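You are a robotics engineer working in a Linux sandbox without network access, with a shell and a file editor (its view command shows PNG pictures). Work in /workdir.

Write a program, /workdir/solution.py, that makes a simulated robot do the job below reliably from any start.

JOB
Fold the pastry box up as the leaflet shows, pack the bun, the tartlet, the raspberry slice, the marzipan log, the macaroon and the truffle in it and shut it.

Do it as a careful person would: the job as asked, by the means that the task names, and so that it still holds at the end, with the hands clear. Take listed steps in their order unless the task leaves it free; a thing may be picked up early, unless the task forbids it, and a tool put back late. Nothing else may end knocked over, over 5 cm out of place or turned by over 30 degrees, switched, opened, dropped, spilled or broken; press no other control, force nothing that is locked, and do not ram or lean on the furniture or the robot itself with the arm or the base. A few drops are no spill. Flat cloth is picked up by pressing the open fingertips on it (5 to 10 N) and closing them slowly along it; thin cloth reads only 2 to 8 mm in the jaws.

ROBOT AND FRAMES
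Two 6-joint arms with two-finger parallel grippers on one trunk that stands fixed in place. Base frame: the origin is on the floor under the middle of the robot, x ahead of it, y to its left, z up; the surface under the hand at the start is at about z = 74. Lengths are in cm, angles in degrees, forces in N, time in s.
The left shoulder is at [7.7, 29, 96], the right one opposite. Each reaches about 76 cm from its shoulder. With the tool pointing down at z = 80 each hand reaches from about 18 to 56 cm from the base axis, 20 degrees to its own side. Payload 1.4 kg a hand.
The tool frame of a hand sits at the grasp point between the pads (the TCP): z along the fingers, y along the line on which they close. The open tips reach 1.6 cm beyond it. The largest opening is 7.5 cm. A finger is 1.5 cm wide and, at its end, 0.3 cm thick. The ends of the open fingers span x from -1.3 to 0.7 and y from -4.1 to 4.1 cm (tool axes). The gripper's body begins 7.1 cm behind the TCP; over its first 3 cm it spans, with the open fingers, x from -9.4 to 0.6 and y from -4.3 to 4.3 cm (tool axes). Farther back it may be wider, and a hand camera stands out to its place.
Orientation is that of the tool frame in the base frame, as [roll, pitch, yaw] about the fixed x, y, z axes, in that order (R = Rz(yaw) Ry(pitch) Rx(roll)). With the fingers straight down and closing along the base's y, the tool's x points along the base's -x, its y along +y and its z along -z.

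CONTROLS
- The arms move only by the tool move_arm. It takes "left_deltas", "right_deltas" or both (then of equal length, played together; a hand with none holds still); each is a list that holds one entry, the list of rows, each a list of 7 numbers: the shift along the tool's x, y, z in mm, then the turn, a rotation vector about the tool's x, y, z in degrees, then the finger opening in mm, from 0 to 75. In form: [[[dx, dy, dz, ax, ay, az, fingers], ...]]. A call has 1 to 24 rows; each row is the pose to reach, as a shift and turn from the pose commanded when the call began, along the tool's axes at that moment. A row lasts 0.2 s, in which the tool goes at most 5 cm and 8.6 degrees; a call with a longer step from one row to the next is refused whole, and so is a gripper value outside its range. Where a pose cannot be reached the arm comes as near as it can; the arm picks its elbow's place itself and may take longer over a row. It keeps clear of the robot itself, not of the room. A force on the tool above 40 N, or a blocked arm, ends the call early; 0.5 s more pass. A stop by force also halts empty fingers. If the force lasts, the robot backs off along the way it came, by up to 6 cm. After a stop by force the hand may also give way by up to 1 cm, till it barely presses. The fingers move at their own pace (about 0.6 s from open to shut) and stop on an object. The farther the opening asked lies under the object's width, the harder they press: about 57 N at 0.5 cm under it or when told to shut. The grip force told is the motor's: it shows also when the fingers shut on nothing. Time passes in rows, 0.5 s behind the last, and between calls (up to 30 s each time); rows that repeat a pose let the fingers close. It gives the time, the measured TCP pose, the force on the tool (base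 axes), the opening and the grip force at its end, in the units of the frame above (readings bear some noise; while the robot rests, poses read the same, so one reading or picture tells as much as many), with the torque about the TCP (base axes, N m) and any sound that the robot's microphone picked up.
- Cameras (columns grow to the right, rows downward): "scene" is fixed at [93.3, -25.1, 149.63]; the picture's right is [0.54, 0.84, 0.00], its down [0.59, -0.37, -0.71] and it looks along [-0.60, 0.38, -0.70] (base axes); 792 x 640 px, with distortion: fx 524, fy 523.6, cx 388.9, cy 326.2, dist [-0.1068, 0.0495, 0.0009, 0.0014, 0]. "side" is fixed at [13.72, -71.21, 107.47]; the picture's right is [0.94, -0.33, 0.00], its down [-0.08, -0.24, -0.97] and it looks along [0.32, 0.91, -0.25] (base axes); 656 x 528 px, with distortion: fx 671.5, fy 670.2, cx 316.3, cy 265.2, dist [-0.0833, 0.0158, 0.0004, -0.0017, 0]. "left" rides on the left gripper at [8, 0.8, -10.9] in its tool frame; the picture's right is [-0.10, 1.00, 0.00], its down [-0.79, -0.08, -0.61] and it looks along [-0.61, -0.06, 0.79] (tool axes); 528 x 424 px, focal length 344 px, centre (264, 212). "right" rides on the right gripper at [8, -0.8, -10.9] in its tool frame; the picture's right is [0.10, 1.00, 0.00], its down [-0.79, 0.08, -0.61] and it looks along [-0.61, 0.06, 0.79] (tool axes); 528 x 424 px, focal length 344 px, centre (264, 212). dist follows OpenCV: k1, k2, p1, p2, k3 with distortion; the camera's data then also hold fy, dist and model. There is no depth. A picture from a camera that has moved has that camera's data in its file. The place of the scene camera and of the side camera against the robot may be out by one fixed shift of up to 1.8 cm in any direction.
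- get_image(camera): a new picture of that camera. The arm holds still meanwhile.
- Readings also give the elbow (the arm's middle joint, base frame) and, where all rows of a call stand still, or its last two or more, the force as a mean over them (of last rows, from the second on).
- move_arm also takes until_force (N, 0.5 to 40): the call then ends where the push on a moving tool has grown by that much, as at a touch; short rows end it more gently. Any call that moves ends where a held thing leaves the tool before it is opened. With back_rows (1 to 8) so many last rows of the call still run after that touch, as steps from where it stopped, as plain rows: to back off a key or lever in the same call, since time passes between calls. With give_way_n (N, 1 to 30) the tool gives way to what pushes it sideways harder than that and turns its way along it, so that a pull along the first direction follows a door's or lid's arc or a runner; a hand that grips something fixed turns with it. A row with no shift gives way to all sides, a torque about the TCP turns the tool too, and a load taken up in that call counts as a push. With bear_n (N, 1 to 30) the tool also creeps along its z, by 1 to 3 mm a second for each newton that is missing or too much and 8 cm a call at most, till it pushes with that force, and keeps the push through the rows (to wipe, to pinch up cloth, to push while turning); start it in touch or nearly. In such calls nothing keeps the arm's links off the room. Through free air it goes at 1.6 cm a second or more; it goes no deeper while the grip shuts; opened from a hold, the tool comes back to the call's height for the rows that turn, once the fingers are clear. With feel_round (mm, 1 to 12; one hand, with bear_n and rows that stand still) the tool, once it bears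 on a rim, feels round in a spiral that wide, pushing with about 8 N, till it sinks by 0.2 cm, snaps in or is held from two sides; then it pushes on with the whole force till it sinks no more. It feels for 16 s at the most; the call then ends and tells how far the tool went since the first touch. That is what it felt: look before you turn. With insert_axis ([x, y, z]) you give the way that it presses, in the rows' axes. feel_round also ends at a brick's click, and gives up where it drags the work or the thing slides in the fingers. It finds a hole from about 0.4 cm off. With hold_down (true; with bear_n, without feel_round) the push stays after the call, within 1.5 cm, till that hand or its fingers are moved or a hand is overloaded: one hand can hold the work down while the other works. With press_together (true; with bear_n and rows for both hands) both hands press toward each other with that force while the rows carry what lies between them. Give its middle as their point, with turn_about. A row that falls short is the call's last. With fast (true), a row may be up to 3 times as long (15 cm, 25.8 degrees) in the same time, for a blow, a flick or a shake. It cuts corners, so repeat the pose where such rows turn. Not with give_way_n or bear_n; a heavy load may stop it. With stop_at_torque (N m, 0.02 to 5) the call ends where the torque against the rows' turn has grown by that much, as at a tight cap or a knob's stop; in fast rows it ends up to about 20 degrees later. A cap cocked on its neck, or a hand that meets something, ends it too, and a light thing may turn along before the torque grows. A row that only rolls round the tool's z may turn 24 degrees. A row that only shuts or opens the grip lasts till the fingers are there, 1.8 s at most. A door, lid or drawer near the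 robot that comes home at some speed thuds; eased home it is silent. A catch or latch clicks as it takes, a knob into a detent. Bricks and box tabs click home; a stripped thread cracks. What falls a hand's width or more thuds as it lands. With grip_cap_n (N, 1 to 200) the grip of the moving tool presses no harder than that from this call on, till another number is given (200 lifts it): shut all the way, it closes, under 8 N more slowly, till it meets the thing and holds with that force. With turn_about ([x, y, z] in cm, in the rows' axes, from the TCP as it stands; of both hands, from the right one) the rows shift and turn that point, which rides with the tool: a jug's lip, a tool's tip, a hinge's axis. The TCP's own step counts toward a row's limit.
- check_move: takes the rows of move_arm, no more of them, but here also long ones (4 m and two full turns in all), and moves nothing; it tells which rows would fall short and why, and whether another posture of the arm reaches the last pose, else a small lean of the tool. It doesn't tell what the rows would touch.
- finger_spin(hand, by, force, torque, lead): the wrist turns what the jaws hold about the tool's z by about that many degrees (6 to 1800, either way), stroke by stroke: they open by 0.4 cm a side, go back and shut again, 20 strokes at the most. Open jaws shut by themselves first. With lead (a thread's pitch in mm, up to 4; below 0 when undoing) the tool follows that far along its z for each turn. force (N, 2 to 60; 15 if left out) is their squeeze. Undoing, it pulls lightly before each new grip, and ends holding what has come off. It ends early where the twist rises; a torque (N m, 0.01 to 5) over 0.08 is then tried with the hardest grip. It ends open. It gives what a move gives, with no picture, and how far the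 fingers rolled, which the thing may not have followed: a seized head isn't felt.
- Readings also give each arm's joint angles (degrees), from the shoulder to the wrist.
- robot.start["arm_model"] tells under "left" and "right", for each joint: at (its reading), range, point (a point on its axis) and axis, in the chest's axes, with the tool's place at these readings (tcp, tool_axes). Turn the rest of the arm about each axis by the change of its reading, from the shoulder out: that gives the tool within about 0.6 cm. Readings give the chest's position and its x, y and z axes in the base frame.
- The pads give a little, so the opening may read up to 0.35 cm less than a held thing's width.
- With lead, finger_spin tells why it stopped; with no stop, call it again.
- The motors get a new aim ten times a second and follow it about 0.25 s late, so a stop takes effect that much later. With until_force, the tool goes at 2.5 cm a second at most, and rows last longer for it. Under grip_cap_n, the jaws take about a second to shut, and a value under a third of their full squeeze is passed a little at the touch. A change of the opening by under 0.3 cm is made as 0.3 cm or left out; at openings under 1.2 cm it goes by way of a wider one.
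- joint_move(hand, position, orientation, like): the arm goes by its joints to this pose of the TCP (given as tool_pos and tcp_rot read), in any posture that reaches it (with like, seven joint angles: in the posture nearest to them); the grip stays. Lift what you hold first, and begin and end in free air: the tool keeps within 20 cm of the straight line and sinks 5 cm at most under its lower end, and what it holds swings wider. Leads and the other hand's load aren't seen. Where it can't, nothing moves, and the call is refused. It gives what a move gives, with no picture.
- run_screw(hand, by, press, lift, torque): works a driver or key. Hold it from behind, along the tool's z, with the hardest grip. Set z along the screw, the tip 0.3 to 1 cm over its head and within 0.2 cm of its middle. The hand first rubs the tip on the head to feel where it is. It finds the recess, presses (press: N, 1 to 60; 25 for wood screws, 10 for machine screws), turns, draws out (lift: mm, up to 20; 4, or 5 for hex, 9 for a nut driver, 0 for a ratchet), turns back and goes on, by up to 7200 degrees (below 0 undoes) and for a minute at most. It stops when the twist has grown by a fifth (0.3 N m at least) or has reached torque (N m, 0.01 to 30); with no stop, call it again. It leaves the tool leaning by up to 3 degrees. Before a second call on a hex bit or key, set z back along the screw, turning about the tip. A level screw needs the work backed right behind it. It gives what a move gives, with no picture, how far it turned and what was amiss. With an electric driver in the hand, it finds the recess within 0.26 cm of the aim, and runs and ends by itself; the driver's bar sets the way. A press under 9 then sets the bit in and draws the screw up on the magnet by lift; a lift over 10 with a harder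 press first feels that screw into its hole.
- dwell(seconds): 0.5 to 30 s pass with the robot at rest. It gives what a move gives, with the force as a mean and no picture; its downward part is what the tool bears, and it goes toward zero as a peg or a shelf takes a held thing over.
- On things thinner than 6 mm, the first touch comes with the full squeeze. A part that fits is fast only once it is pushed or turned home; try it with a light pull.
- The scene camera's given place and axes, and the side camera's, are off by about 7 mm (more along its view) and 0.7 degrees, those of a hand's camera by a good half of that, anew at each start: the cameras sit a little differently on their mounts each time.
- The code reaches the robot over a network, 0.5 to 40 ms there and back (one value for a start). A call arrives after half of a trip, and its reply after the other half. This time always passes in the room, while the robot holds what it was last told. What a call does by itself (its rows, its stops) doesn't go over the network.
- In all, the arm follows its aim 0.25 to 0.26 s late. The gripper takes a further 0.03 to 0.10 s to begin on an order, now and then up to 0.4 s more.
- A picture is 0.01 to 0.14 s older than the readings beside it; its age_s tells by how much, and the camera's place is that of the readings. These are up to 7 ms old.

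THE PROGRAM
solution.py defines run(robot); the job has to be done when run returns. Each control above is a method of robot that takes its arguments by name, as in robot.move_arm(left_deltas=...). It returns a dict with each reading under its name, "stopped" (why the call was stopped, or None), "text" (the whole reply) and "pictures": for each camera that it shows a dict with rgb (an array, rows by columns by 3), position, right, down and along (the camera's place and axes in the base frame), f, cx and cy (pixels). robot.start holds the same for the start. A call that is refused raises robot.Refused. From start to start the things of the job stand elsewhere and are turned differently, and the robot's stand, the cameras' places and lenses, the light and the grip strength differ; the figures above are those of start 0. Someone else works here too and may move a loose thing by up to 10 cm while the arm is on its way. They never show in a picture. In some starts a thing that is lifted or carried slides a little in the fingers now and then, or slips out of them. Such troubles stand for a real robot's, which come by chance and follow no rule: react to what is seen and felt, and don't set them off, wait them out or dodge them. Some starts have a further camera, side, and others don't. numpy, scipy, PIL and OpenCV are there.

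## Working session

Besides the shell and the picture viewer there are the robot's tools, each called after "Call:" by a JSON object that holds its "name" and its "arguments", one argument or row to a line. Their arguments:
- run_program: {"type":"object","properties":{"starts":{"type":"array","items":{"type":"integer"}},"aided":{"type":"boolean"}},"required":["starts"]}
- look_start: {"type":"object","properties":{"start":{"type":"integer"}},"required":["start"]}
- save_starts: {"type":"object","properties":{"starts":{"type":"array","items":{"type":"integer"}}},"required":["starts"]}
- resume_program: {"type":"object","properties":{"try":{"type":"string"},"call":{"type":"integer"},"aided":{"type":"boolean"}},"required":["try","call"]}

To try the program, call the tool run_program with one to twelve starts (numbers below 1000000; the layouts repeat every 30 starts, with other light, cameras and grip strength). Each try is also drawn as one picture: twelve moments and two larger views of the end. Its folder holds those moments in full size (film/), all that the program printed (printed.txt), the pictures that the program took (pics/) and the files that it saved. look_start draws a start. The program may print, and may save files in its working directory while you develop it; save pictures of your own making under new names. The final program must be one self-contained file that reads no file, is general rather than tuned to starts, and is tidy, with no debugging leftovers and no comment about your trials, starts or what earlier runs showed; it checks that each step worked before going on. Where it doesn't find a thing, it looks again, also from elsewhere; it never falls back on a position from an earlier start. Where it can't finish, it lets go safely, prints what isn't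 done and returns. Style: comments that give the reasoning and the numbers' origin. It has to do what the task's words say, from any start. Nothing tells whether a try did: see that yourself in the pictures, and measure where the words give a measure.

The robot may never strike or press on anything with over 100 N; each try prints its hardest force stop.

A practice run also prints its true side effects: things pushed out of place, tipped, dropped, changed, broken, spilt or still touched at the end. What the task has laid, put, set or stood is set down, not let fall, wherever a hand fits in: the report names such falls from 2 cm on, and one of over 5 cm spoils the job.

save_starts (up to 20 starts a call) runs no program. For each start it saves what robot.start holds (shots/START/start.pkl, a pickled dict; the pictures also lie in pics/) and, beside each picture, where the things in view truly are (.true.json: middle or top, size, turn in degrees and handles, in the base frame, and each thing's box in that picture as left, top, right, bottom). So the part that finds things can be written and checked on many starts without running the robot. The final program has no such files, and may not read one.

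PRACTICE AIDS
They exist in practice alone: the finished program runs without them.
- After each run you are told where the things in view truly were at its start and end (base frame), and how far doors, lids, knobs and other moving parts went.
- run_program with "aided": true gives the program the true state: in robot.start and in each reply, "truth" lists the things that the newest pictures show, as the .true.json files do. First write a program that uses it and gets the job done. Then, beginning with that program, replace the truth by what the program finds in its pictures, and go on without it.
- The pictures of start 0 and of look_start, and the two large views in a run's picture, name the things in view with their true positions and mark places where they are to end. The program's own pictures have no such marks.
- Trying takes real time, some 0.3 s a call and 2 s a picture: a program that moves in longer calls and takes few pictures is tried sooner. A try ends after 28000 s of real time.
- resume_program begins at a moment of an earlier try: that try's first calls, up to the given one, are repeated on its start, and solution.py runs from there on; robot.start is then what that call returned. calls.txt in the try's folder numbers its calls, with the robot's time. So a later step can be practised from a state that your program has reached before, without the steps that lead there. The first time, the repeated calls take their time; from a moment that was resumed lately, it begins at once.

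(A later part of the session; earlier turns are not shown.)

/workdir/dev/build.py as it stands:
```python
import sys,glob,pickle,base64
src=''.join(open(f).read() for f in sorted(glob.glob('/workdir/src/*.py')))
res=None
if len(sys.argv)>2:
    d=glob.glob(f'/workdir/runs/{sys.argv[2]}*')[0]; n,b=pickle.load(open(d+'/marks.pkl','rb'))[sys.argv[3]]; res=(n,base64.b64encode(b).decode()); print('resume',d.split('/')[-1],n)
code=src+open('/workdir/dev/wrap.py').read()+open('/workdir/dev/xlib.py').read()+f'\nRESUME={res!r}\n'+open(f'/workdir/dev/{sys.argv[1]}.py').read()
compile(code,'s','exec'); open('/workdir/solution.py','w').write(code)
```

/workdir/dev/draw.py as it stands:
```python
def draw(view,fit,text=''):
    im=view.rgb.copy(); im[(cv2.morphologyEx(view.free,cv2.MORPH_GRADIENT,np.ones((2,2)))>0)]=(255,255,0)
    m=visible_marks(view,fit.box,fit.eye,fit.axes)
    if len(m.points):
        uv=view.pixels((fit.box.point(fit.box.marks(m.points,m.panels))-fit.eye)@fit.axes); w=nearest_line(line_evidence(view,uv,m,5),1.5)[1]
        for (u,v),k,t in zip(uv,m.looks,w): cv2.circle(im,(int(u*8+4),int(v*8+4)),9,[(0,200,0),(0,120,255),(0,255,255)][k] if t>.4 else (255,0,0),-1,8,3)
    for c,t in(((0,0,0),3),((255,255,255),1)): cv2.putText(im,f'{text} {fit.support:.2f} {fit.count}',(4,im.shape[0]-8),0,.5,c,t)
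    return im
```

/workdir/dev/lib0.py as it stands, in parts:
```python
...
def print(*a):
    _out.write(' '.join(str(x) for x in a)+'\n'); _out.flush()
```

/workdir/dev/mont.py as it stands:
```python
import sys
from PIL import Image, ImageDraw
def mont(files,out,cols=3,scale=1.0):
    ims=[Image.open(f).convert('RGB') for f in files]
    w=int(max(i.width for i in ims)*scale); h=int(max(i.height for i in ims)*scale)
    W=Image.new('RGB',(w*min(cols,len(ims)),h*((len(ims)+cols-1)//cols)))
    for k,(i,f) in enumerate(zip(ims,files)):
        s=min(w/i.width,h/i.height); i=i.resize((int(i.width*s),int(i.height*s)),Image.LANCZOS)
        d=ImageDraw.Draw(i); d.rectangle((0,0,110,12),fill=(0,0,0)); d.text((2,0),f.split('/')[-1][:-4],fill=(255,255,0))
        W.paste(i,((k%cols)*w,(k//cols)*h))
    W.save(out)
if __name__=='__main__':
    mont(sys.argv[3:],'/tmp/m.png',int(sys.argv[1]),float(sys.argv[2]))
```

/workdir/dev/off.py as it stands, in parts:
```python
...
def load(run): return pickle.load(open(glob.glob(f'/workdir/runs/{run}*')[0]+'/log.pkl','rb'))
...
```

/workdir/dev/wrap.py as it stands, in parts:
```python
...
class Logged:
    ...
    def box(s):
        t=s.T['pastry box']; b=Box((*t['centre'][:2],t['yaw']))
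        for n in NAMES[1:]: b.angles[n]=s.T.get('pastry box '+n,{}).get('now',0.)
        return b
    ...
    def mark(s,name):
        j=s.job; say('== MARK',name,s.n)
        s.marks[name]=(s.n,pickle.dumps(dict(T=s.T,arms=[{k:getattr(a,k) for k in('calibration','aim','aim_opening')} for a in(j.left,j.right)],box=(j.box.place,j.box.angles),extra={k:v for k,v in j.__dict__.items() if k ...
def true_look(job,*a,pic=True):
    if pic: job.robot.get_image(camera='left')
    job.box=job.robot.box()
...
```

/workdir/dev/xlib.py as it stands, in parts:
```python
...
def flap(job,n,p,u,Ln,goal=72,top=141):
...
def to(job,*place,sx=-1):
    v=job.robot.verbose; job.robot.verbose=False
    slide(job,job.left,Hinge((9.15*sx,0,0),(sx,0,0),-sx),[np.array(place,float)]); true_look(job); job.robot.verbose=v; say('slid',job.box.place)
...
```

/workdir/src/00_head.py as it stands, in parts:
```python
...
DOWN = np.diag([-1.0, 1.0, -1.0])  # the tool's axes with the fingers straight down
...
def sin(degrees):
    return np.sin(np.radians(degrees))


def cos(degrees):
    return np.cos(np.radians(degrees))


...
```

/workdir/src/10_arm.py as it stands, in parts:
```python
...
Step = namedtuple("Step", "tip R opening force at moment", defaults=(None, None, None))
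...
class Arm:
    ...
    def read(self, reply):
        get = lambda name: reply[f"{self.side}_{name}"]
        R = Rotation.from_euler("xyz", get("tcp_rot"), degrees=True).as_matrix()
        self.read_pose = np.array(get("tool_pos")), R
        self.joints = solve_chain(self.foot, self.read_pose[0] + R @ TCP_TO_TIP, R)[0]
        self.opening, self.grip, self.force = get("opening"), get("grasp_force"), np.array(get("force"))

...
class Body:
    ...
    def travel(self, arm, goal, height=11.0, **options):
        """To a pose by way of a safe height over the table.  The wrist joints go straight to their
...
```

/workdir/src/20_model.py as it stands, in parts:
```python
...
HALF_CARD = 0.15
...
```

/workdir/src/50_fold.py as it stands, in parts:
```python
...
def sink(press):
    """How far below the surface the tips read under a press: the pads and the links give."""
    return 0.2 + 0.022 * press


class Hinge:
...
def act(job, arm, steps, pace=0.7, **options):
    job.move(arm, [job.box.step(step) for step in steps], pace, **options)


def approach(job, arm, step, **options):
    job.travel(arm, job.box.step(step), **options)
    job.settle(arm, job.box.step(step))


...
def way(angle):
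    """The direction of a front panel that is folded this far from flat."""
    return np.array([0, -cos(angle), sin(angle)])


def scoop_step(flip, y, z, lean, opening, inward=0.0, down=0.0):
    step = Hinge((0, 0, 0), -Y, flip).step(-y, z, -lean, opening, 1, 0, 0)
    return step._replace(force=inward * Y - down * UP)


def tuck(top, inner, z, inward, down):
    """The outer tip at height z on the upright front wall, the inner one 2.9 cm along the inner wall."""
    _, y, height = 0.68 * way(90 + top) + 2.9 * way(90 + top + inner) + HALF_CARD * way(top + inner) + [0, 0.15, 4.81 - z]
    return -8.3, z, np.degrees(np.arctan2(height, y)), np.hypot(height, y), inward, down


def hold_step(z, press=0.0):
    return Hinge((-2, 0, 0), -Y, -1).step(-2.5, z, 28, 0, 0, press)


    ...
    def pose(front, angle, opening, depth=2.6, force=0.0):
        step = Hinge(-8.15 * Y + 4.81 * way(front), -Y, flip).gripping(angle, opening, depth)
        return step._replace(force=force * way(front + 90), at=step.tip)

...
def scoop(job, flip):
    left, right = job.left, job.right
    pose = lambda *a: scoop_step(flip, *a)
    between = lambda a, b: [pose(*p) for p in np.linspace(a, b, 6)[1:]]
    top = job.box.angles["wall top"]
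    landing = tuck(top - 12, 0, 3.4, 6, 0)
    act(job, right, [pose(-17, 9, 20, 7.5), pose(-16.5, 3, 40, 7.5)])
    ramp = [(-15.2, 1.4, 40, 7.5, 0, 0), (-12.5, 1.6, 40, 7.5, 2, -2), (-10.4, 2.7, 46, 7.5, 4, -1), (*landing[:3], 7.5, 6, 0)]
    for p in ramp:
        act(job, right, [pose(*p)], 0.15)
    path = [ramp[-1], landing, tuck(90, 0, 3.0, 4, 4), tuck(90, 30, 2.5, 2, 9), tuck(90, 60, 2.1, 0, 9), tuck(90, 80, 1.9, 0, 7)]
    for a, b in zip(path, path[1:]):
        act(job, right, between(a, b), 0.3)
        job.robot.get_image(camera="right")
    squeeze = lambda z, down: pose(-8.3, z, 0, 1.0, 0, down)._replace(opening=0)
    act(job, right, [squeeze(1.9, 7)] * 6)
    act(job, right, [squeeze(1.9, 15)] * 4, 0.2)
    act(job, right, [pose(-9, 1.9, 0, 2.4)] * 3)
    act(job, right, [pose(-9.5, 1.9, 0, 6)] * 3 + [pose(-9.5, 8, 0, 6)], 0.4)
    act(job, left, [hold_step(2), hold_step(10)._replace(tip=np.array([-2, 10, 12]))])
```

Call:
{"name": "resume_program", "arguments": {
  "try": "041_start13",
  "call": 230,
  "aided": true
}}

```text
start 13: the program ran to its end; ended at 621 s after 37 calls; force stops 0; side effects: gift inner is still touched; picture: runs/043_start13/film.png
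truly, at the start (base frame, cm): pastry box middle [45.7, 24.9, 74.1], turned -1.0 degrees; bun middle [53.2, -25.6, 75.8], turned 120.0 degrees; pastry box inside top [45.7, 25.0, 74.3], turned -1.0 degrees; tartlet middle [48.4, -17.3, 75.6], turned 120.0 degrees; raspberry slice middle [60.6, -21.3, 75.7], turned 120.0 degrees; marzipan log middle [55.7, -13.0, 75.9], turned 120.0 degrees; macaroon middle [67.9, -17.0, 75.9], turned 120.0 degrees; truffle middle [63.1, -8.7, 75.9], turned 120.0 degrees; pastry box left front ear middle [33.9, 14.4, 74.1], turned to -0.0 degrees (shut 90.0, open 0.0); pastry box inner wall middle [45.3, 8.9, 74.1], turned to -0.0 degrees (shut 90.0, open 0.0); pastry box wall top middle [45.3, 11.5, 74.1], turned to -0.0 degrees (shut 90.0, open 0.0); pastry box front wall middle [45.4, 14.3, 74.1], turned to -0.0 degrees (shut 90.0, open 0.0); pastry box left side middle [34.1, 25.2, 74.1], turned to 0.0 degrees (shut 90.0, open 0.0); pastry box right front ear middle [57.0, 13.8, 74.1], turned to -0.0 degrees (shut 90.0, open 0.0); pastry box left back ear middle [34.4, 35.7, 74.1], turned to 0.0 degrees (shut 90.0, open 0.0); pastry box right side middle [57.2, 24.6, 74.1], turned to 0.0 degrees (shut 90.0, open 0.0)
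truly, at the end (base frame, cm): pastry box middle [34.4, 20.7, 74.1], turned -9.0 degrees; bun middle [53.2, -25.6, 75.8], turned 120.0 degrees; pastry box inside top [34.4, 20.8, 74.3], turned -9.0 degrees; tartlet middle [48.4, -17.3, 75.6], turned 120.0 degrees; raspberry slice middle [60.6, -21.3, 75.7], turned 120.0 degrees; marzipan log middle [55.7, -13.0, 75.9], turned 120.0 degrees; macaroon middle [67.9, -17.0, 75.9], turned 120.0 degrees; truffle middle [63.1, -8.7, 75.9], turned 120.0 degrees; pastry box inner wall middle [32.6, 9.7, 81.0], turned to 0.9 degrees (shut 90.0, open 0.0); pastry box wall top middle [32.6, 9.7, 78.3], turned to 39.0 degrees (shut 90.0, open 0.0); pastry box front wall middle [32.9, 11.1, 76.0], turned to 51.5 degrees (shut 90.0, open 0.0); pastry box right front ear middle [40.0, 11.1, 77.2], turned to 75.3 degrees (shut 90.0, open 0.0); pastry box left front ear middle [26.3, 13.6, 77.1], turned to 81.6 degrees (shut 90.0, open 0.0); pastry box left back ear middle [28.7, 29.9, 77.1], turned to 81.1 degrees (shut 90.0, open 0.0); pastry box back wall middle [36.1, 31.1, 74.1], turned to 0.0 degrees (shut 90.0, open 0.0); pastry box right back ear middle [43.0, 28.0, 77.2], turned to 72.7 degrees (shut 90.0, open 0.0)
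truly, parts that move: pastry box left front ear turns from 90 (shut) to 0 (open) degrees: -0 at the start, -0 to 88.8 on the way, 81.6 at the end; pastry box inner wall turns from 90 (shut) to 0 (open) degrees: -0 at the start, -3.6 to 1.5 on the way, 0.9 at the end; pastry box wall top turns from 90 (shut) to 0 (open) degrees: -0 at the start, -0 to 66.1 on the way, 39 at the end; pastry box front wall turns from 90 (shut) to 0 (open) degrees: -0 at the start, -0 to 87 on the way, 51.5 at the end; pastry box left side turns from 90 (shut) to 0 (open) degrees: 0 at the start, 0 to 80 on the way, 77.7 at the end; pastry box right front ear turns from 90 (shut) to 0 (open) degrees: -0 at the start, -0 to 88.6 on the way, 75.3 at the end; pastry box left back ear turns from 90 (shut) to 0 (open) degrees: 0 at the start, 0 to 81.2 on the way, 81.1 at the end; pastry box right side turns from 90 (shut) to 0 (open) degrees: 0 at the start, 0 to 82.5 on the way, 82.5 at the end
```

```bash
cd /workdir && cat runs/043*/out.txt
```

```text
231 l -1.9,2.6,1.59 z0,-28 o0.00 g44 f-2,-1,2 T=62 I=1 rS=82 rFE=74 rBE=73 lS=80 lFE=81 lBE=81 @34.1,19.3,-10.0 t0
232 l -2.3,2.4,1.70 z-0,-28 o0.00 g44 f-4,-2,3
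233 l -2.0,2.7,-0.36 z0,-28 o0.00 g45 f-3,-0,14
234 r 0.3,-16.4,6.33 z0,27 o4.00 g0 f0,-0,3
235 r 0.1,-16.2,6.22 z-0,27 o4.00 g0 f3,3,-2
236 r 0.1,-14.3,2.49 z-0,27 o0.19 g58 f-2,-2,2 T=61
237 r 0.1,-14.2,2.61 z-0,27 o0.19 g58 f-4,-6,-0
238 r 0.0,-13.6,3.78 z0,15 o0.19 g58 f-5,-9,-2 F=12 T=63 I=-0
239 r 0.1,-12.8,4.62 z0,4 o0.19 g58 f0,-0,-3 F=20 T=66
240 r 0.1,-12.3,5.35 z0,0 o0.19 g59 f4,2,-3 F=29 T=61
241 r 0.1,-11.8,5.91 z0,-0 o0.19 g58 f-6,-14,-4 F=37 T=55 I=-2 rFE=75
242 r 0.1,-11.2,6.45 z0,-1 o0.19 g58 f-6,-15,-3 F=46 T=47 I=-3 rFE=77
243 r 0.1,-11.2,6.50 z0,-1 o0.22 g58 f-2,-7,-2
244 r -0.3,-12.9,9.17 z-0,4 o4.00 g0 f0,2,-1 F=24 T=60 I=0
== MARK raised 245
246 r 0.1,-13.4,5.40 z0,40 o7.50 g0 f0,0,3 rFE=75
247 r -0.1,-12.5,3.75 z-0,40 o7.50 g0 f-1,-2,1
248 r 0.2,-9.8,4.60 z-0,41 o7.50 g0 f-1,-6,2 F=22
249 r 0.3,-9.7,4.66 z0,42 o7.50 g0 f2,-10,6
250 r 0.3,-10.0,4.01 z1,47 o7.50 g0 f4,-13,4 F=13 T=61 @34.3,20.3,-9.0 t0
251 r 0.3,-10.8,3.36 z1,49 o4.80 g3 f4,-13,4 F=17 @34.4,20.7,-9.0 t0
253 r -0.1,-8.9,2.29 z1,26 o4.25 g1 f-2,-6,-2 F=42
255 r -0.2,-10.1,0.39 z1,12 o3.69 g1 f-4,-10,4 F=29
257 r -0.2,-10.3,0.97 z-0,3 o2.33 g5 f-3,-7,8 F=46 T=56 I=-1 rFE=74
259 r -0.2,-9.9,1.63 z-0,2 o1.55 g8 f-1,-4,7 F=59 T=48 I=-2 rFE=79 lS=79 lFE=81
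261 r 0.1,-8.4,2.29 z1,2 o0.22 g58 f-3,-5,8 F=86 T=8 I=-4 rFE=88 lS=78 lFE=89
262 r 0.1,-8.4,2.12 z1,1 o0.22 g58 f-2,-4,15
263 r -0.0,-9.7,1.86 z0,-1 o2.42 g1 f-2,-4,0 F=57 T=39 I=1 rFE=78 lFE=82
264 r 0.2,-7.9,7.56 z1,-1 o6.01 g0 f-7,-14,-1 F=52 rFE=76
265 l -1.9,8.4,11.51 z-1,-29 o0.00 g45 f-0,-1,-4
== MARK scooped 266
```

```bash
cd /workdir && python - <<'E'
s=open('src/50_fold.py').read()
a=s.index("    act(job, right, [pose(-17, 9, 20, 7.5)"); b=s.index("    for a, b in zip(path, path[1:])")
s=s[:a]+'''
    def under(front, push):
        """The outer tip 1.3 cm below the wall's top edge, whichever of the two touches first."""
        _, y, z = -8.15 * Y + 4.81 * way(front) + HALF_CARD * way(front - 90) - 1.3 * way(max(front, 50))
        return y, z, np.interp(front, (50, 90), (40, landing[2])), 7.5, push * sin(front), -push * cos(front)

    front = job.box.angles["front wall"]
    y, z = under(front, 0)[:2]
    act(job, right, [pose(-17, 9, 20, 7.5), pose(y - 4, z + 2, 40, 7.5), pose(y - 2, z - 0.3, 40, 7.5)])
    act(job, right, [pose(y, z - 0.2, 40, 7.5)], 0.2)
    for a in np.linspace(front, 90, 5)[1:]:
        act(job, right, [pose(*under(a, 5))], 0.15)
    path = [under(90, 5), landing, tuck(90, 0, 3.0, 4, 4), tuck(90, 30, 2.5, 2, 9), tuck(90, 60, 2.1, 0, 9), tuck(90, 80, 1.9, 0, 7)]
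'''+s[b:]
open('src/50_fold.py','w').write(s)
E
cat > dev/x3.py <<'E'
def main(job):
    L=job.left; R=job.right; r=job.robot
    scoop(job,-1); r.get_image(camera='right'); r.mark('scooped')
    r.get_image(camera='scene')
E
python dev/build.py x3 043 raised; cat runs/043*/calls.txt | sed -n '14,20p'
```

```text
resume 043_start13 245
14 25.4 s move_arm
15 25.5 s get_image
16 28.4 s move_arm
17 28.4 s get_image
18 32.6 s move_arm
19 32.6 s get_image
20 37.6 s move_arm
```

```bash
cd /workdir && head -5 runs/043*/calls.txt; tail -3 runs/043*/calls.txt; wc -l runs/043*/calls.txt; grep -n get_image runs/043*/calls.txt | tail -9
```

```text
1 2.4 s move_arm
2 4.7 s move_arm
3 4.7 s get_image
4 8.0 s move_arm
5 8.0 s get_image
265 620.6 s move_arm
266 620.6 s get_image
267 620.6 s get_image
267 runs/043_start13/calls.txt
227:227 556.5 s get_image
245:245 592.1 s get_image
252:252 602.6 s get_image
254:254 606.2 s get_image
256:256 608.8 s get_image
258:258 610.3 s get_image
260:260 611.9 s get_image
266:266 620.6 s get_image
267:267 620.6 s get_image
```

Call:
{"name": "resume_program", "arguments": {
  "try": "043_start13",
  "call": 245,
  "aided": true
}}

```text
start 13: the program ran to its end; ended at 622 s after 23 calls; force stops 0; side effects: none; picture: runs/044_start13/film.png
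truly, at the start (base frame, cm): pastry box middle [45.7, 24.9, 74.1], turned -1.0 degrees; bun middle [53.2, -25.6, 75.8], turned 120.0 degrees; pastry box inside top [45.7, 25.0, 74.3], turned -1.0 degrees; tartlet middle [48.4, -17.3, 75.6], turned 120.0 degrees; raspberry slice middle [60.6, -21.3, 75.7], turned 120.0 degrees; marzipan log middle [55.7, -13.0, 75.9], turned 120.0 degrees; macaroon middle [67.9, -17.0, 75.9], turned 120.0 degrees; truffle middle [63.1, -8.7, 75.9], turned 120.0 degrees; pastry box left front ear middle [33.9, 14.4, 74.1], turned to -0.0 degrees (shut 90.0, open 0.0); pastry box inner wall middle [45.3, 8.9, 74.1], turned to -0.0 degrees (shut 90.0, open 0.0); pastry box wall top middle [45.3, 11.5, 74.1], turned to -0.0 degrees (shut 90.0, open 0.0); pastry box front wall middle [45.4, 14.3, 74.1], turned to -0.0 degrees (shut 90.0, open 0.0); pastry box left side middle [34.1, 25.2, 74.1], turned to 0.0 degrees (shut 90.0, open 0.0); pastry box right front ear middle [57.0, 13.8, 74.1], turned to -0.0 degrees (shut 90.0, open 0.0); pastry box left back ear middle [34.4, 35.7, 74.1], turned to 0.0 degrees (shut 90.0, open 0.0); pastry box right side middle [57.2, 24.6, 74.1], turned to 0.0 degrees (shut 90.0, open 0.0)
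truly, at the end (base frame, cm): pastry box middle [34.2, 19.5, 74.1], turned -10.0 degrees; bun middle [53.2, -25.6, 75.8], turned 120.0 degrees; pastry box inside top [34.2, 19.6, 74.3], turned -10.0 degrees; tartlet middle [48.4, -17.3, 75.6], turned 120.0 degrees; raspberry slice middle [60.6, -21.3, 75.7], turned 120.0 degrees; marzipan log middle [55.7, -13.0, 75.9], turned 120.0 degrees; macaroon middle [67.9, -17.0, 75.9], turned 120.0 degrees; truffle middle [63.1, -8.7, 75.9], turned 120.0 degrees; pastry box inner wall middle [32.6, 9.8, 80.7], turned to 1.5 degrees (shut 90.0, open 0.0); pastry box wall top middle [32.4, 8.6, 78.2], turned to 62.6 degrees (shut 90.0, open 0.0); pastry box front wall middle [32.6, 9.9, 76.0], turned to 51.7 degrees (shut 90.0, open 0.0); pastry box right front ear middle [39.4, 10.1, 77.0], turned to 80.2 degrees (shut 90.0, open 0.0); pastry box left front ear middle [26.2, 12.5, 77.0], turned to 81.6 degrees (shut 90.0, open 0.0); pastry box left back ear middle [28.8, 28.7, 77.0], turned to 81.1 degrees (shut 90.0, open 0.0); pastry box back wall middle [36.0, 29.9, 74.2], turned to 0.1 degrees (shut 90.0, open 0.0); pastry box right side middle [43.6, 17.9, 76.5], turned to 80.8 degrees (shut 90.0, open 0.0)
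truly, parts that move: pastry box left front ear turns from 90 (shut) to 0 (open) degrees: -0 at the start, -0 to 112.8 on the way, 81.6 at the end; pastry box inner wall turns from 90 (shut) to 0 (open) degrees: -0 at the start, -3.2 to 12.6 on the way, 1.5 at the end; pastry box wall top turns from 90 (shut) to 0 (open) degrees: -0 at the start, -0 to 96.7 on the way, 62.6 at the end; pastry box front wall turns from 90 (shut) to 0 (open) degrees: -0 at the start, -0 to 93.1 on the way, 51.7 at the end; pastry box left side turns from 90 (shut) to 0 (open) degrees: 0 at the start, 0 to 91.7 on the way, 79.9 at the end; pastry box right front ear turns from 90 (shut) to 0 (open) degrees: -0 at the start, -0 to 112.5 on the way, 80.2 at the end; pastry box left back ear turns from 90 (shut) to 0 (open) degrees: 0 at the start, 0 to 81.2 on the way, 81.1 at the end; pastry box right side turns from 90 (shut) to 0 (open) degrees: 0 at the start, 0 to 82.5 on the way, 80.8 at the end
```

```bash
cd /workdir && cat runs/044*/out.txt
```

```text
246 r 0.1,-11.2,2.56 z-0,40 o7.50 g0 f-3,-6,3 F=24 T=60 rS=82 rFE=75 rBE=73 lS=80 lFE=81 lBE=81 @34.2,19.3,-10.0 t0
247 r -0.0,-9.0,3.00 z0,40 o7.50 g0 f-1,-3,-1
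248 r 0.1,-7.4,4.95 z-0,42 o7.50 g0 f-1,-4,-4 F=48 rFE=77
249 r 0.2,-7.3,5.08 z0,42 o7.50 g0 f3,-1,-4 F=49
250 r 0.2,-7.3,5.28 z0,47 o7.50 g0 f2,-2,-3 F=52 rFE=78
251 r 0.1,-6.4,6.08 z0,54 o7.50 g0 f1,-4,2 F=79 T=59 rFE=89 lS=78 lFE=88
252 r 0.0,-6.7,5.71 z0,55 o4.74 g1 f1,-3,1 F=93 T=53 rFE=106 lFE=106
254 r 0.1,-6.4,4.64 z-1,29 o4.12 g0 f-1,-8,5 T=69 I=7 rFE=112 lS=83 lFE=112
256 r 0.1,-6.5,4.44 z-1,18 o3.72 g9 f-1,-7,14 F=92 T=72 I=13 rFE=112 lS=85 lFE=113
258 r 0.1,-6.9,4.12 z-1,8 o2.76 g16 f-1,-8,14 T=88 I=10 rFE=111 lS=92 lFE=111
260 r 0.2,-7.3,4.46 z-1,5 o1.71 g15 f-2,-6,15 T=90 I=6
262 r 0.3,-7.3,4.64 z-0,3 o0.00 g44 f-1,-7,15 F=91 T=96 I=1 rFE=94 lS=91 lFE=98
263 r 0.3,-7.3,4.43 z-0,2 o0.00 g44 f-0,-3,23 T=97 rFE=93
264 r -0.0,-6.2,4.94 z-0,5 o2.39 g0 f1,1,9 F=89 I=2 rFE=90 lS=90 lFE=90
265 r 0.4,-6.8,8.10 z0,-0 o5.98 g0 f-6,-11,-0 F=52 T=63 rFE=80 lS=80 lFE=82
266 l -2.3,9.7,11.52 z-1,-29 o0.00 g45 f-3,-2,-1 rS=81
== MARK scooped 267
```

```bash
cd /workdir && ls runs/044*/pics | grep png; python dev/mont.py 3 1 $(ls runs/044*/pics/*_right.png | head -6); cat > /tmp/a.py <<'E'
exec(open('dev/off.py').read())
for run in ('044','039'):
  for n,name,k,rep,state,T in load(run):
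    t=rep.get('truth') or []
    t=t if isinstance(t,list) else t['things']
    if name=='move_arm': print(n,{x['name'][11:]:x.get('now') for x in t if 'side' in x['name'] and 'now' in x or 'front' in x['name'] or 'top' in x['name'] and 'now' in x or 'inner' in x['name']})
E
python /tmp/a.py
```

```text
297_right.png
306_right.png
308_right.png
310_right.png
312_right.png
314_right.png
320_right.png
321_scene.png
246 {'inner wall': 0.4, 'wall top': 60.4, 'front wall': 23.6, 'right front ear': 75.3, 'left front ear': 80.6, 'left side': 79.9}
247 {'inner wall': 0.4, 'wall top': 60.4, 'front wall': 23.6, 'right front ear': 75.3, 'left front ear': 80.6, 'left side': 79.9}
248 {'inner wall': 0.4, 'wall top': 60.4, 'front wall': 47.9, 'right front ear': 76.6, 'left front ear': 80.6, 'left side': 79.9}
249 {'inner wall': 0.4, 'wall top': 60.4, 'front wall': 49.4, 'right front ear': 77.1, 'left front ear': 80.6, 'left side': 79.9}
250 {'inner wall': 0.4, 'wall top': 60.4, 'front wall': 52.2, 'right front ear': 77.8, 'left front ear': 80.6, 'left side': 79.9}
251 {'inner wall': 0.4, 'wall top': 59.2, 'front wall': 79.2, 'right front ear': 89.2, 'left front ear': 87.7, 'left side': 77.9}
252 {'wall top': 53.2, 'inner wall': 0.2, 'front wall': 93.1, 'right front ear': 106.5, 'left front ear': 106.0, 'left side': 78.6}
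254 {'wall top': 69.1, 'inner wall': 7.0, 'front wall': 92.4, 'right front ear': 111.8, 'left front ear': 112.0, 'left side': 82.7}
256 {'wall top': 71.6, 'inner wall': 12.6, 'front wall': 91.7, 'right front ear': 112.5, 'left front ear': 112.8, 'left side': 84.8}
258 {'wall top': 87.9, 'inner wall': 9.9, 'front wall': 91.3, 'right front ear': 110.6, 'left front ear': 110.8, 'left side': 91.7}
260 {'wall top': 90.2, 'inner wall': 5.8, 'front wall': 91.3, 'right front ear': 110.4, 'left front ear': 110.5, 'left side': 91.6}
262 {'wall top': 96.0, 'inner wall': 0.9, 'front wall': 90.7, 'right front ear': 94.1, 'left front ear': 98.2, 'left side': 91.0}
263 {'wall top': 96.7, 'inner wall': 1.5, 'front wall': 90.7, 'right front ear': 93.2, 'left front ear': 98.1, 'left side': 91.2}
264 {'inner wall': 2.1, 'wall top': 96.2, 'front wall': 88.7, 'left front ear': 89.5, 'right front ear': 89.5, 'left side': 90.0}
265 {'inner wall': 1.5, 'wall top': 62.6, 'front wall': 51.7, 'left side': 79.9, 'right front ear': 80.2, 'left front ear': 81.6}
266 {'inner wall': 1.5, 'wall top': 62.6, 'front wall': 51.7, 'right front ear': 80.2, 'left front ear': 81.6, 'right side': 80.8}
245 {'left side': 80.0, 'right side': 79.4, 'left front ear': 81.5, 'front wall': 22.8, 'right front ear': 75.0}
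246 {'left side': 80.0, 'right side': 79.4, 'left front ear': 81.5, 'front wall': 22.8, 'right front ear': 75.0}
247 {'left side': 79.9, 'right side': 79.4, 'left front ear': 81.5, 'front wall': 22.8, 'right front ear': 75.0}
248 {'inner wall': 78.6, 'wall top': 6.5, 'front wall': 22.8, 'left side': 79.9, 'right front ear': 75.0}
249 {'inner wall': 78.6, 'wall top': 6.5, 'front wall': 22.8, 'left side': 79.9, 'right front ear': 75.0}
250 {'inner wall': 76.7, 'wall top': 6.0, 'front wall': 86.6, 'right front ear': 91.4, 'left front ear': 88.7, 'left side': 78.2}
251 {'wall top': 5.4, 'inner wall': 82.0, 'front wall': 91.3, 'right front ear': 94.3, 'left front ear': 94.4, 'left side': 78.0}
252 {'wall top': 8.0, 'inner wall': 91.0, 'front wall': 87.3, 'right front ear': 89.0, 'left front ear': 89.0, 'left side': 79.4}
253 {'wall top': 8.0, 'inner wall': 93.7, 'front wall': 90.3, 'right front ear': 92.5, 'left front ear': 92.5, 'left side': 80.1}
254 {'wall top': 13.6, 'inner wall': 105.8, 'front wall': 90.6, 'right front ear': 91.0, 'left front ear': 91.1, 'left side': 82.2}
255 {'wall top': 19.5, 'inner wall': 113.4, 'front wall': 89.5, 'right front ear': 89.5, 'left front ear': 89.5, 'left side': 83.8}
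256 {'wall top': 19.3, 'inner wall': 117.8, 'front wall': 89.6, 'right front ear': 89.6, 'left front ear': 89.6, 'left side': 84.6}
257 {'wall top': 26.6, 'inner wall': 120.4, 'front wall': 89.7, 'right front ear': 89.6, 'left front ear': 89.6, 'left side': 85.7}
258 {'front wall': 90.5, 'inner wall': 122.9, 'wall top': 46.5, 'right front ear': 89.9, 'left front ear': 89.9, 'left side': 87.2}
259 {'front wall': 90.5, 'inner wall': 122.5, 'wall top': 47.1, 'right front ear': 89.9, 'left front ear': 89.9, 'left side': 87.4}
260 {'front wall': 90.6, 'inner wall': 122.3, 'wall top': 57.0, 'right front ear': 89.9, 'left front ear': 89.9, 'left side': 87.6}
261 {'front wall': 89.6, 'inner wall': 118.7, 'wall top': 40.2, 'right front ear': 89.6, 'left front ear': 89.6, 'left side': 87.5}
262 {'inner wall': 76.7, 'wall top': 25.5, 'front wall': 51.3, 'left side': 79.9, 'right front ear': 81.5, 'left front ear': 81.7}
263 {'inner wall': 76.7, 'wall top': 25.5, 'front wall': 51.3, 'right front ear': 81.5, 'left front ear': 81.6, 'right side': 82.6, 'left side': 79.9}
```

View /tmp/m.png

```text
The path /tmp/m.png does not exist. Please provide a valid path.
```

```bash
cd /workdir && python dev/mont.py 3 0.9 $(ls runs/044*/pics/*_right.png | head -6)
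```

```text
(no output)
```

View /tmp/m.png

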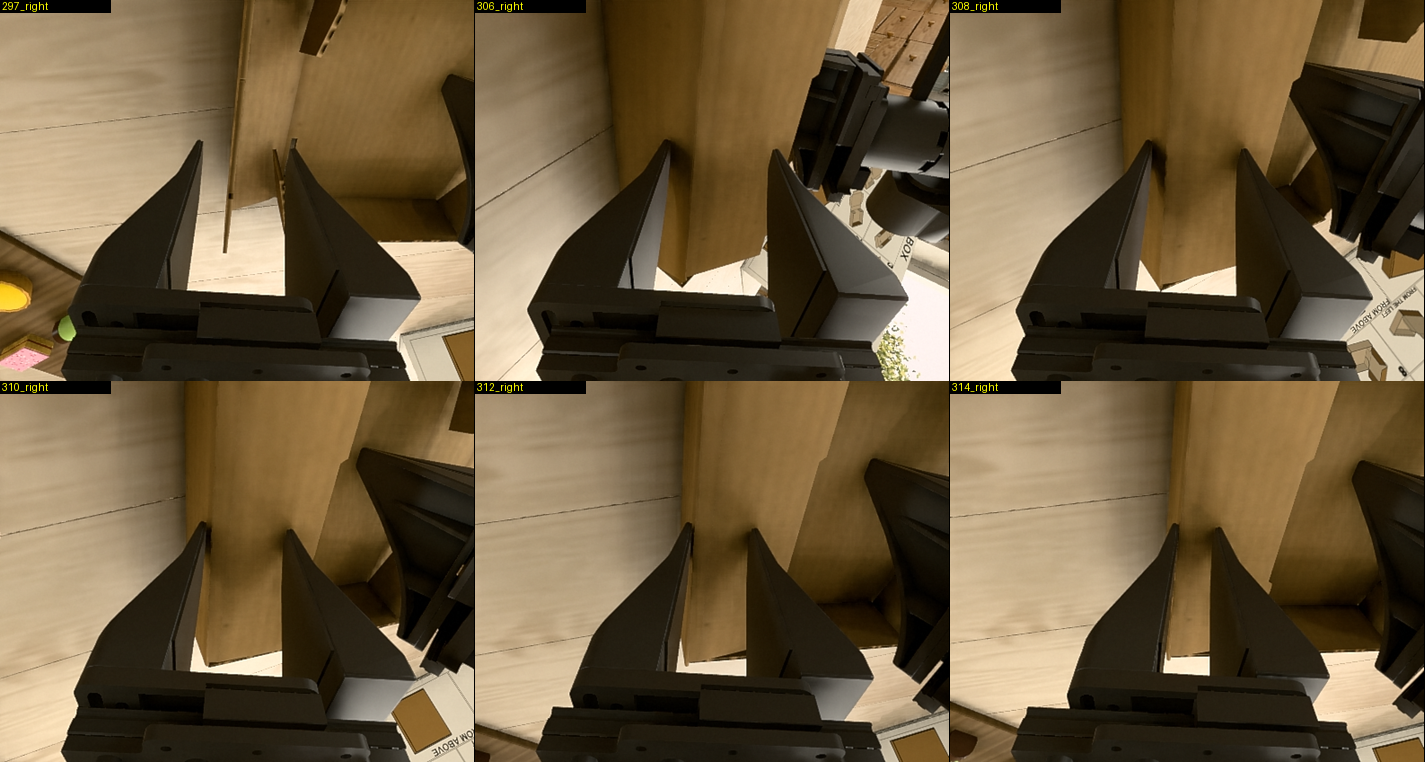

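```bash
cd /workdir && cat > dev/x3.py <<'E'
def tuck2(top, inner, z, rho, inward, down):
    _, y, height = 0.68 * way(90 + top) + rho * way(90 + top + inner) + HALF_CARD * way(top + inner) + [0, 0.15, 4.81 - z]
    return -8.3, z, np.degrees(np.arctan2(height, y)), np.hypot(height, y), inward, down
def main(job):
    L=job.left; R=job.right; r=job.robot; true_look(job,pic=False)
    approach(job, L, hold_step(2)); act(job, L, [hold_step(0.2), hold_step(HALF_CARD - sink(20), 20)], 0.3)
    pose=lambda *a: scoop_step(-1,*a)
    def on(front,push,rad=2.0):
        _,y,z=-8.15*Y+rad*way(front)+HALF_CARD*way(front-90)
        return y,z,np.interp(front,(50,90),(46,58)),7.5,push*sin(front),-push*cos(front)*0.5
    y,z=on(52,0)[:2]
    approach(job,R,pose(y-4,z+3,46,7.5)); act(job,R,[pose(y-1.5,z,46,7.5)]); r.mark('ready')
    act(job,R,[pose(*on(52,4))],0.2)
    for a in (65,78,90): act(job,R,[pose(*on(a,11))],0.15)
    path=[on(90,11),tuck2(50,0,2,3.3,11,0),tuck2(70,0,2,3.3,11,2),tuck2(90,0,2,3.3,11,5),tuck2(90,20,2,3.3,10,9),tuck2(90,40,1.9,3.3,8,11),tuck2(90,60,1.7,3.3,5,11),tuck2(90,80,1.5,3.3,2,9)]
    for a,b in zip(path,path[1:]):
        act(job,R,[pose(*p) for p in np.linspace(a,b,6)[1:]],0.3)
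    r.get_image(camera='right')
    squeeze = lambda z, down: pose(-8.3, z, 0, 1.0, 0, down)._replace(opening=0)
    act(job, R, [squeeze(1.5, 7)] * 6); r.get_image(camera='right')
    act(job, R, [pose(-9, 1.9, 0, 2.4)] * 3)
    act(job, R, [pose(-9.5, 1.9, 0, 6)] * 3 + [pose(-9.5, 8, 0, 6)], 0.4); r.get_image(camera='right'); r.mark('scooped')
E
python dev/build.py x3 044 scooped
```

```text
resume 044_start13 267
```

Call:
{"name": "resume_program", "arguments": {
  "try": "044_start13",
  "call": 267,
  "aided": true
}}

```text
start 13: the program ran to its end; ended at 658 s after 23 calls; force stops 0; side effects: gift is still touched; picture: runs/045_start13/film.png
truly, at the start (base frame, cm): pastry box middle [45.7, 24.9, 74.1], turned -1.0 degrees; bun middle [53.2, -25.6, 75.8], turned 120.0 degrees; pastry box inside top [45.7, 25.0, 74.3], turned -1.0 degrees; tartlet middle [48.4, -17.3, 75.6], turned 120.0 degrees; raspberry slice middle [60.6, -21.3, 75.7], turned 120.0 degrees; marzipan log middle [55.7, -13.0, 75.9], turned 120.0 degrees; macaroon middle [67.9, -17.0, 75.9], turned 120.0 degrees; truffle middle [63.1, -8.7, 75.9], turned 120.0 degrees; pastry box left front ear middle [33.9, 14.4, 74.1], turned to -0.0 degrees (shut 90.0, open 0.0); pastry box inner wall middle [45.3, 8.9, 74.1], turned to -0.0 degrees (shut 90.0, open 0.0); pastry box wall top middle [45.3, 11.5, 74.1], turned to -0.0 degrees (shut 90.0, open 0.0); pastry box front wall middle [45.4, 14.3, 74.1], turned to -0.0 degrees (shut 90.0, open 0.0); pastry box left side middle [34.1, 25.2, 74.1], turned to 0.0 degrees (shut 90.0, open 0.0); pastry box right front ear middle [57.0, 13.8, 74.1], turned to -0.0 degrees (shut 90.0, open 0.0); pastry box left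 back ear middle [34.4, 35.7, 74.1], turned to 0.0 degrees (shut 90.0, open 0.0); pastry box right side middle [57.2, 24.6, 74.1], turned to 0.0 degrees (shut 90.0, open 0.0)
truly, at the end (base frame, cm): pastry box middle [34.3, 19.7, 74.1], turned -9.0 degrees; bun middle [53.2, -25.6, 75.8], turned 120.0 degrees; pastry box inside top [34.3, 19.9, 74.3], turned -9.0 degrees; tartlet middle [48.4, -17.3, 75.6], turned 120.0 degrees; raspberry slice middle [60.6, -21.3, 75.7], turned 120.0 degrees; marzipan log middle [55.7, -13.0, 75.9], turned 120.0 degrees; macaroon middle [67.9, -17.0, 75.9], turned 120.0 degrees; truffle middle [63.1, -8.7, 75.9], turned 120.0 degrees; pastry box inner wall middle [32.9, 11.1, 79.9], turned to 31.0 degrees (shut 90.0, open 0.0); pastry box wall top middle [32.6, 9.0, 78.3], turned to 62.1 degrees (shut 90.0, open 0.0); pastry box left back ear middle [28.8, 29.0, 77.0], turned to 81.1 degrees (shut 90.0, open 0.0); pastry box front wall middle [32.8, 10.2, 76.1], turned to 53.2 degrees (shut 90.0, open 0.0); pastry box back wall middle [36.0, 30.2, 74.1], turned to 0.2 degrees (shut 90.0, open 0.0); pastry box left side middle [24.8, 21.3, 76.5], turned to 79.7 degrees (shut 90.0, open 0.0); pastry box right front ear middle [39.5, 10.5, 76.9], turned to 82.0 degrees (shut 90.0, open 0.0); pastry box left front ear middle [26.3, 12.7, 77.0], turned to 81.6 degrees (shut 90.0, open 0.0)
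truly, parts that move: pastry box left front ear turns from 90 (shut) to 0 (open) degrees: -0 at the start, -0 to 112.8 on the way, 81.6 at the end; pastry box inner wall turns from 90 (shut) to 0 (open) degrees: -0 at the start, -0 to 58.8 on the way, 31 at the end; pastry box wall top turns from 90 (shut) to 0 (open) degrees: -0 at the start, -0 to 98.2 on the way, 62.1 at the end; pastry box front wall turns from 90 (shut) to 0 (open) degrees: -0 at the start, -0 to 93.1 on the way, 53.2 at the end; pastry box left side turns from 90 (shut) to 0 (open) degrees: 0 at the start, 0 to 91.7 on the way, 79.7 at the end; pastry box right front ear turns from 90 (shut) to 0 (open) degrees: -0 at the start, -0 to 112.5 on the way, 82 at the end; pastry box left back ear turns from 90 (shut) to 0 (open) degrees: 0 at the start, 0 to 81.1 on the way, 81.1 at the end; pastry box right side turns from 90 (shut) to 0 (open) degrees: 0 at the start, 0 to 80.8 on the way, 80.8 at the end
```

```bash
cd /workdir && cat runs/045*/out.txt
```

```text
268 l -1.6,2.4,1.91 z0,-28 o0.00 g44 f-2,0,3 F=52 T=63 I=2 rS=81 rFE=80 rBE=73 lS=80 lFE=82 lBE=81 @34.2,19.5,-10.0 t0
269 l -2.2,2.3,1.78 z-0,-29 o0.00 g45 f-2,-0,1
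270 l -1.9,2.7,-0.49 z0,-27 o0.00 g44 f-2,-0,22
271 r 0.2,-10.7,7.49 z0,46 o7.50 g0 f-1,-1,3
272 r -0.0,-11.0,6.98 z-0,46 o7.50 g0 f-1,-1,-1
273 r -0.2,-8.6,4.25 z-0,46 o7.50 g0 f-1,-2,2
== MARK ready 273
274 r 0.2,-6.4,5.05 z-0,48 o7.50 g0 f1,-4,-2 F=73 rFE=85 lS=78 lFE=85
275 r 0.2,-5.7,5.74 z1,53 o7.50 g1 f4,-3,-2 F=93 T=54 rFE=105 lFE=105
276 r 0.2,-5.8,5.77 z0,55 o7.50 g1 f1,-8,2
277 r 0.3,-6.0,5.64 z0,58 o7.50 g1 f1,-8,3
278 r 0.1,-6.5,5.37 z1,61 o6.32 g3 f1,-7,1 rFE=106 @34.3,19.6,-9.0 t0
279 r 0.1,-6.1,4.33 z1,50 o5.77 g2 f0,-11,0 T=61 I=5 rFE=108 lS=81 lFE=108
280 r 0.2,-6.0,4.08 z0,38 o5.24 g2 f-6,-17,6 F=92 T=70 I=9 rFE=110 lS=84 lFE=111
281 r 0.2,-6.1,3.72 z0,27 o4.43 g4 f2,-9,11 F=91 T=81 I=11 lS=89
282 r 0.3,-6.2,3.60 z-0,17 o3.81 g15 f-0,-14,14 T=85 I=15 rFE=110 lS=92
283 r 0.3,-6.5,3.72 z-1,10 o3.29 g37 f-1,-12,16 T=79 I=26 rFE=108 lFE=108
284 r 0.3,-7.4,2.63 z-0,5 o1.71 g14 f-1,-7,12 F=90 T=98 I=59 rFE=90 lS=90 lFE=90
286 r 0.3,-7.4,2.66 z-0,2 o1.64 g53 f-2,-7,10 T=98
288 r 0.3,-7.3,2.20 z0,2 o2.23 g2 f-3,-7,0 F=89 T=97
289 r 0.2,-6.9,7.53 z0,-0 o6.01 g0 f-6,-12,-1 F=53 T=62 I=31 rFE=82 lS=80 lFE=82
== MARK scooped 290
```

```bash
cd /workdir && cat > dev/x3.py <<'E'
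def tuck2(top, inner, rho, inward, down, za=2.2):
    _, y, zb = 0.68 * way(90 + top) + rho * way(90 + top + inner) + HALF_CARD * way(top + inner) + [0, 0.15, 4.81]
    z=min(za,zb)
    return -8.3, z, np.degrees(np.arctan2(zb-z, y)), np.hypot(zb-z, y), inward, down
def main(job):
    L=job.left; R=job.right; r=job.robot
    pose=lambda *a: scoop_step(-1,*a)
    def on(front,push,rad=2.2):
        _,y,z=-8.15*Y+rad*way(front)+HALF_CARD*way(front-90)
        return y,z,np.interp(front,(50,90),(46,58)),7.5,push*sin(front),-push*cos(front)*0.5
    act(job,R,[pose(*on(a,8)) for a in (52,70,90)],0.2)
    P=3.9
    path=[on(90,8),tuck2(50,0,P,8,0),tuck2(90,0,P,8,5),tuck2(90,15,P,8,9),tuck2(75,0,P,8,4),tuck2(90,0,P,8,5),tuck2(90,20,P,8,9),tuck2(90,40,P,6,11),tuck2(90,55,P,4,11),tuck2(90,67,P,3,11)]
    for a,b in zip(path,path[1:]):
        act(job,R,[pose(*p) for p in np.linspace(a,b,6)[1:]],0.3)
    r.mark('low')
    squeeze = lambda z, down: pose(-8.3, z, 0, 1.0, 0, down)._replace(opening=0)
    act(job, R, [squeeze(1.0, 3)] * 6); r.get_image(camera='right')
    act(job, R, [pose(-9, 1.9, 0, 2.4)] * 3)
    act(job, R, [pose(-9.5, 1.9, 0, 6)] * 3 + [pose(-9.5, 8, 0, 6)], 0.4); r.get_image(camera='right'); r.mark('scooped')
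E
python dev/build.py x3 045 ready
```

```text
resume 045_start13 273
```

Call:
{"name": "resume_program", "arguments": {
  "try": "045_start13",
  "call": 273,
  "aided": true
}}

```text
start 13: the program ran to its end; ended at 666 s after 20 calls; force stops 0; side effects: none; picture: runs/046_start13/film.png
truly, at the start (base frame, cm): pastry box middle [45.7, 24.9, 74.1], turned -1.0 degrees; bun middle [53.2, -25.6, 75.8], turned 120.0 degrees; pastry box inside top [45.7, 25.0, 74.3], turned -1.0 degrees; tartlet middle [48.4, -17.3, 75.6], turned 120.0 degrees; raspberry slice middle [60.6, -21.3, 75.7], turned 120.0 degrees; marzipan log middle [55.7, -13.0, 75.9], turned 120.0 degrees; macaroon middle [67.9, -17.0, 75.9], turned 120.0 degrees; truffle middle [63.1, -8.7, 75.9], turned 120.0 degrees; pastry box left front ear middle [33.9, 14.4, 74.1], turned to -0.0 degrees (shut 90.0, open 0.0); pastry box inner wall middle [45.3, 8.9, 74.1], turned to -0.0 degrees (shut 90.0, open 0.0); pastry box wall top middle [45.3, 11.5, 74.1], turned to -0.0 degrees (shut 90.0, open 0.0); pastry box front wall middle [45.4, 14.3, 74.1], turned to -0.0 degrees (shut 90.0, open 0.0); pastry box left side middle [34.1, 25.2, 74.1], turned to 0.0 degrees (shut 90.0, open 0.0); pastry box right front ear middle [57.0, 13.8, 74.1], turned to -0.0 degrees (shut 90.0, open 0.0); pastry box left back ear middle [34.4, 35.7, 74.1], turned to 0.0 degrees (shut 90.0, open 0.0); pastry box right side middle [57.2, 24.6, 74.1], turned to 0.0 degrees (shut 90.0, open 0.0)
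truly, at the end (base frame, cm): pastry box middle [33.9, 20.3, 74.2], turned -11.0 degrees; bun middle [53.2, -25.6, 75.8], turned 120.0 degrees; pastry box inside top [34.0, 20.5, 74.3], turned -11.0 degrees; tartlet middle [48.4, -17.3, 75.6], turned 120.0 degrees; raspberry slice middle [60.6, -21.3, 75.7], turned 120.0 degrees; marzipan log middle [55.7, -13.0, 75.9], turned 120.0 degrees; macaroon middle [67.9, -17.0, 75.9], turned 120.0 degrees; truffle middle [63.1, -8.7, 75.9], turned 120.0 degrees; pastry box wall top middle [32.4, 12.6, 79.0], turned to 80.9 degrees (shut 90.0, open 0.0); pastry box inner wall middle [32.4, 13.0, 76.7], turned to 98.2 degrees (shut 90.0, open 0.0); pastry box front wall middle [32.3, 12.3, 76.6], turned to 89.5 degrees (shut 90.0, open 0.0); pastry box left back ear middle [29.2, 29.7, 76.6], turned to 80.8 degrees (shut 90.0, open 0.0); pastry box back wall middle [36.0, 30.7, 74.2], turned to -0.0 degrees (shut 90.0, open 0.0); pastry box left side middle [24.9, 22.1, 76.6], turned to 88.7 degrees (shut 90.0, open 0.0); pastry box right front ear middle [38.5, 11.4, 76.6], turned to 89.6 degrees (shut 90.0, open 0.0); pastry box left front ear middle [26.2, 13.9, 76.6], turned to 89.6 degrees (shut 90.0, open 0.0)
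truly, parts that move: pastry box left front ear turns from 90 (shut) to 0 (open) degrees: -0 at the start, -0 to 109.6 on the way, 89.6 at the end; pastry box inner wall turns from 90 (shut) to 0 (open) degrees: -0 at the start, -0 to 104.9 on the way, 98.2 at the end; pastry box wall top turns from 90 (shut) to 0 (open) degrees: -0 at the start, -0 to 98.5 on the way, 80.9 at the end; pastry box front wall turns from 90 (shut) to 0 (open) degrees: -0 at the start, -0 to 92.7 on the way, 89.5 at the end; pastry box left side turns from 90 (shut) to 0 (open) degrees: 0 at the start, 0 to 90.5 on the way, 88.7 at the end; pastry box right front ear turns from 90 (shut) to 0 (open) degrees: -0 at the start, -0 to 109.5 on the way, 89.6 at the end; pastry box left back ear turns from 90 (shut) to 0 (open) degrees: 0 at the start, 0 to 81.1 on the way, 80.8 at the end; pastry box right side turns from 90 (shut) to 0 (open) degrees: 0 at the start, 0 to 80.8 on the way, 80.8 at the end
```

```bash
cd /workdir && cat runs/046*/out.txt
```

```text
274 r 0.3,-6.1,5.76 z0,58 o7.50 g1 f1,-5,2 F=93 T=54 I=1 rS=81 rFE=104 rBE=73 lS=79 lFE=105 lBE=81 @34.2,19.5,-10.0 t0
275 r 0.2,-6.2,5.19 z0,58 o6.76 g2 f-2,-10,6
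276 r 0.3,-5.7,4.22 z-0,32 o5.64 g1 f-2,-13,5 F=92 T=68 I=12 rFE=109 lS=84 lFE=109
277 r 0.3,-5.7,3.59 z-1,22 o4.96 g7 f-1,-11,10 T=83 rFE=110 lS=90
278 r 0.3,-5.8,3.85 z1,40 o6.01 g2 f3,-1,1 F=90 T=78 I=3 rFE=90 lS=87 lFE=99
279 r 0.3,-5.7,3.19 z1,31 o5.46 g2 f-4,-14,5 T=89 I=7 lS=90 lFE=97
   NOTE 280 ['stopped in row 8 (right hand): the held thing left the tool; the commanded pose is now the measured one']
280 r 0.4,-6.0,2.69 z0,21 o4.74 g4 f1,2,-2 T=98 I=13 lS=90 lFE=92
281 r 0.3,-6.0,2.50 z1,18 o4.74 g3 f-0,-7,6 I=15 lFE=91 @34.3,19.8,-9.0 t0
   NOTE 282 ['stopped in row 2 (right hand): the held thing left the tool; the commanded pose is now the measured one']
282 r 0.3,-6.1,2.51 z1,16 o4.50 g4 f-1,0,1 I=19 lFE=90
   NOTE 283 ['stopped in row 3 (right hand): the held thing left the tool; the commanded pose is now the measured one']
283 r 0.4,-6.2,2.38 z2,14 o4.28 g3 f1,-0,0 I=23 @34.4,20.3,-9.0 t0
   NOTE 284 ['stopped in row 5 (right hand): the held thing left the tool; the commanded pose is now the measured one']
284 r 0.5,-6.3,2.20 z1,11 o4.03 g3 f-0,-1,1 I=29 @34.5,21.0,-9.0 t0
   NOTE 285 ['stopped in row 3 (right hand): the held thing left the tool; the commanded pose is now the measured one']
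285 r 0.4,-6.3,2.06 z1,9 o3.88 g4 f1,1,0 I=33 @34.7,21.5,-9.0 t0
286 r 0.4,-6.2,1.77 z2,8 o3.88 g2 f-2,-5,8 @34.9,21.9,-9.0 t0
287 r 0.5,-6.6,0.16 z2,5 o3.10 g2 f3,4,5 I=55 @34.9,21.9,-10.0 t0
288 r 0.6,-7.0,0.07 z2,5 o2.60 g13 f3,5,6 F=89 T=97 I=61
== MARK low 288
289 r 0.6,-8.0,0.31 z1,1 o0.87 g48 f1,3,1 F=90 T=75 I=105 B=-1 lS=89 @34.1,20.6,-11.0 t1
   NOTE 291 ['heard: click, click']
291 r 0.3,-8.5,1.16 z-0,-0 o2.36 g0 f3,7,-2 T=81 I=98 B=-0 @33.9,20.3,-11.0 t0
292 r 0.6,-7.1,7.78 z0,0 o5.95 g0 f4,7,-0
== MARK scooped 293
```

```bash
cd /workdir
cp dev/x3.py dev/x_tuck046.py
cat > dev/x3.py <<'E'
def main(job):
    L=job.left; R=job.right; r=job.robot; true_look(job); r.verbose=False
    act(job,L,[hold_step(2),hold_step(12)])
    job.travel(R,Step(np.array([28,-25,98.]),DOWN,7.5))
    to(job,40,20,0); r.verbose=True
    flap(job,'left lid wing',(-8.67,21.9,0),(-1,0,0),3.96,goal=65)
    r.verbose=False; to(job,35,20,0)
    flap(job,'right lid wing',(8.67,21.9,0),(1,0,0),3.96,goal=65); r.verbose=True
    flap(job,'lid flap',(0,28.3,0),(0,1,0),3.97,goal=65)
    r.get_image(camera='scene')
E
python dev/build.py x3 046 scooped
```

```text
resume 046_start13 293
```

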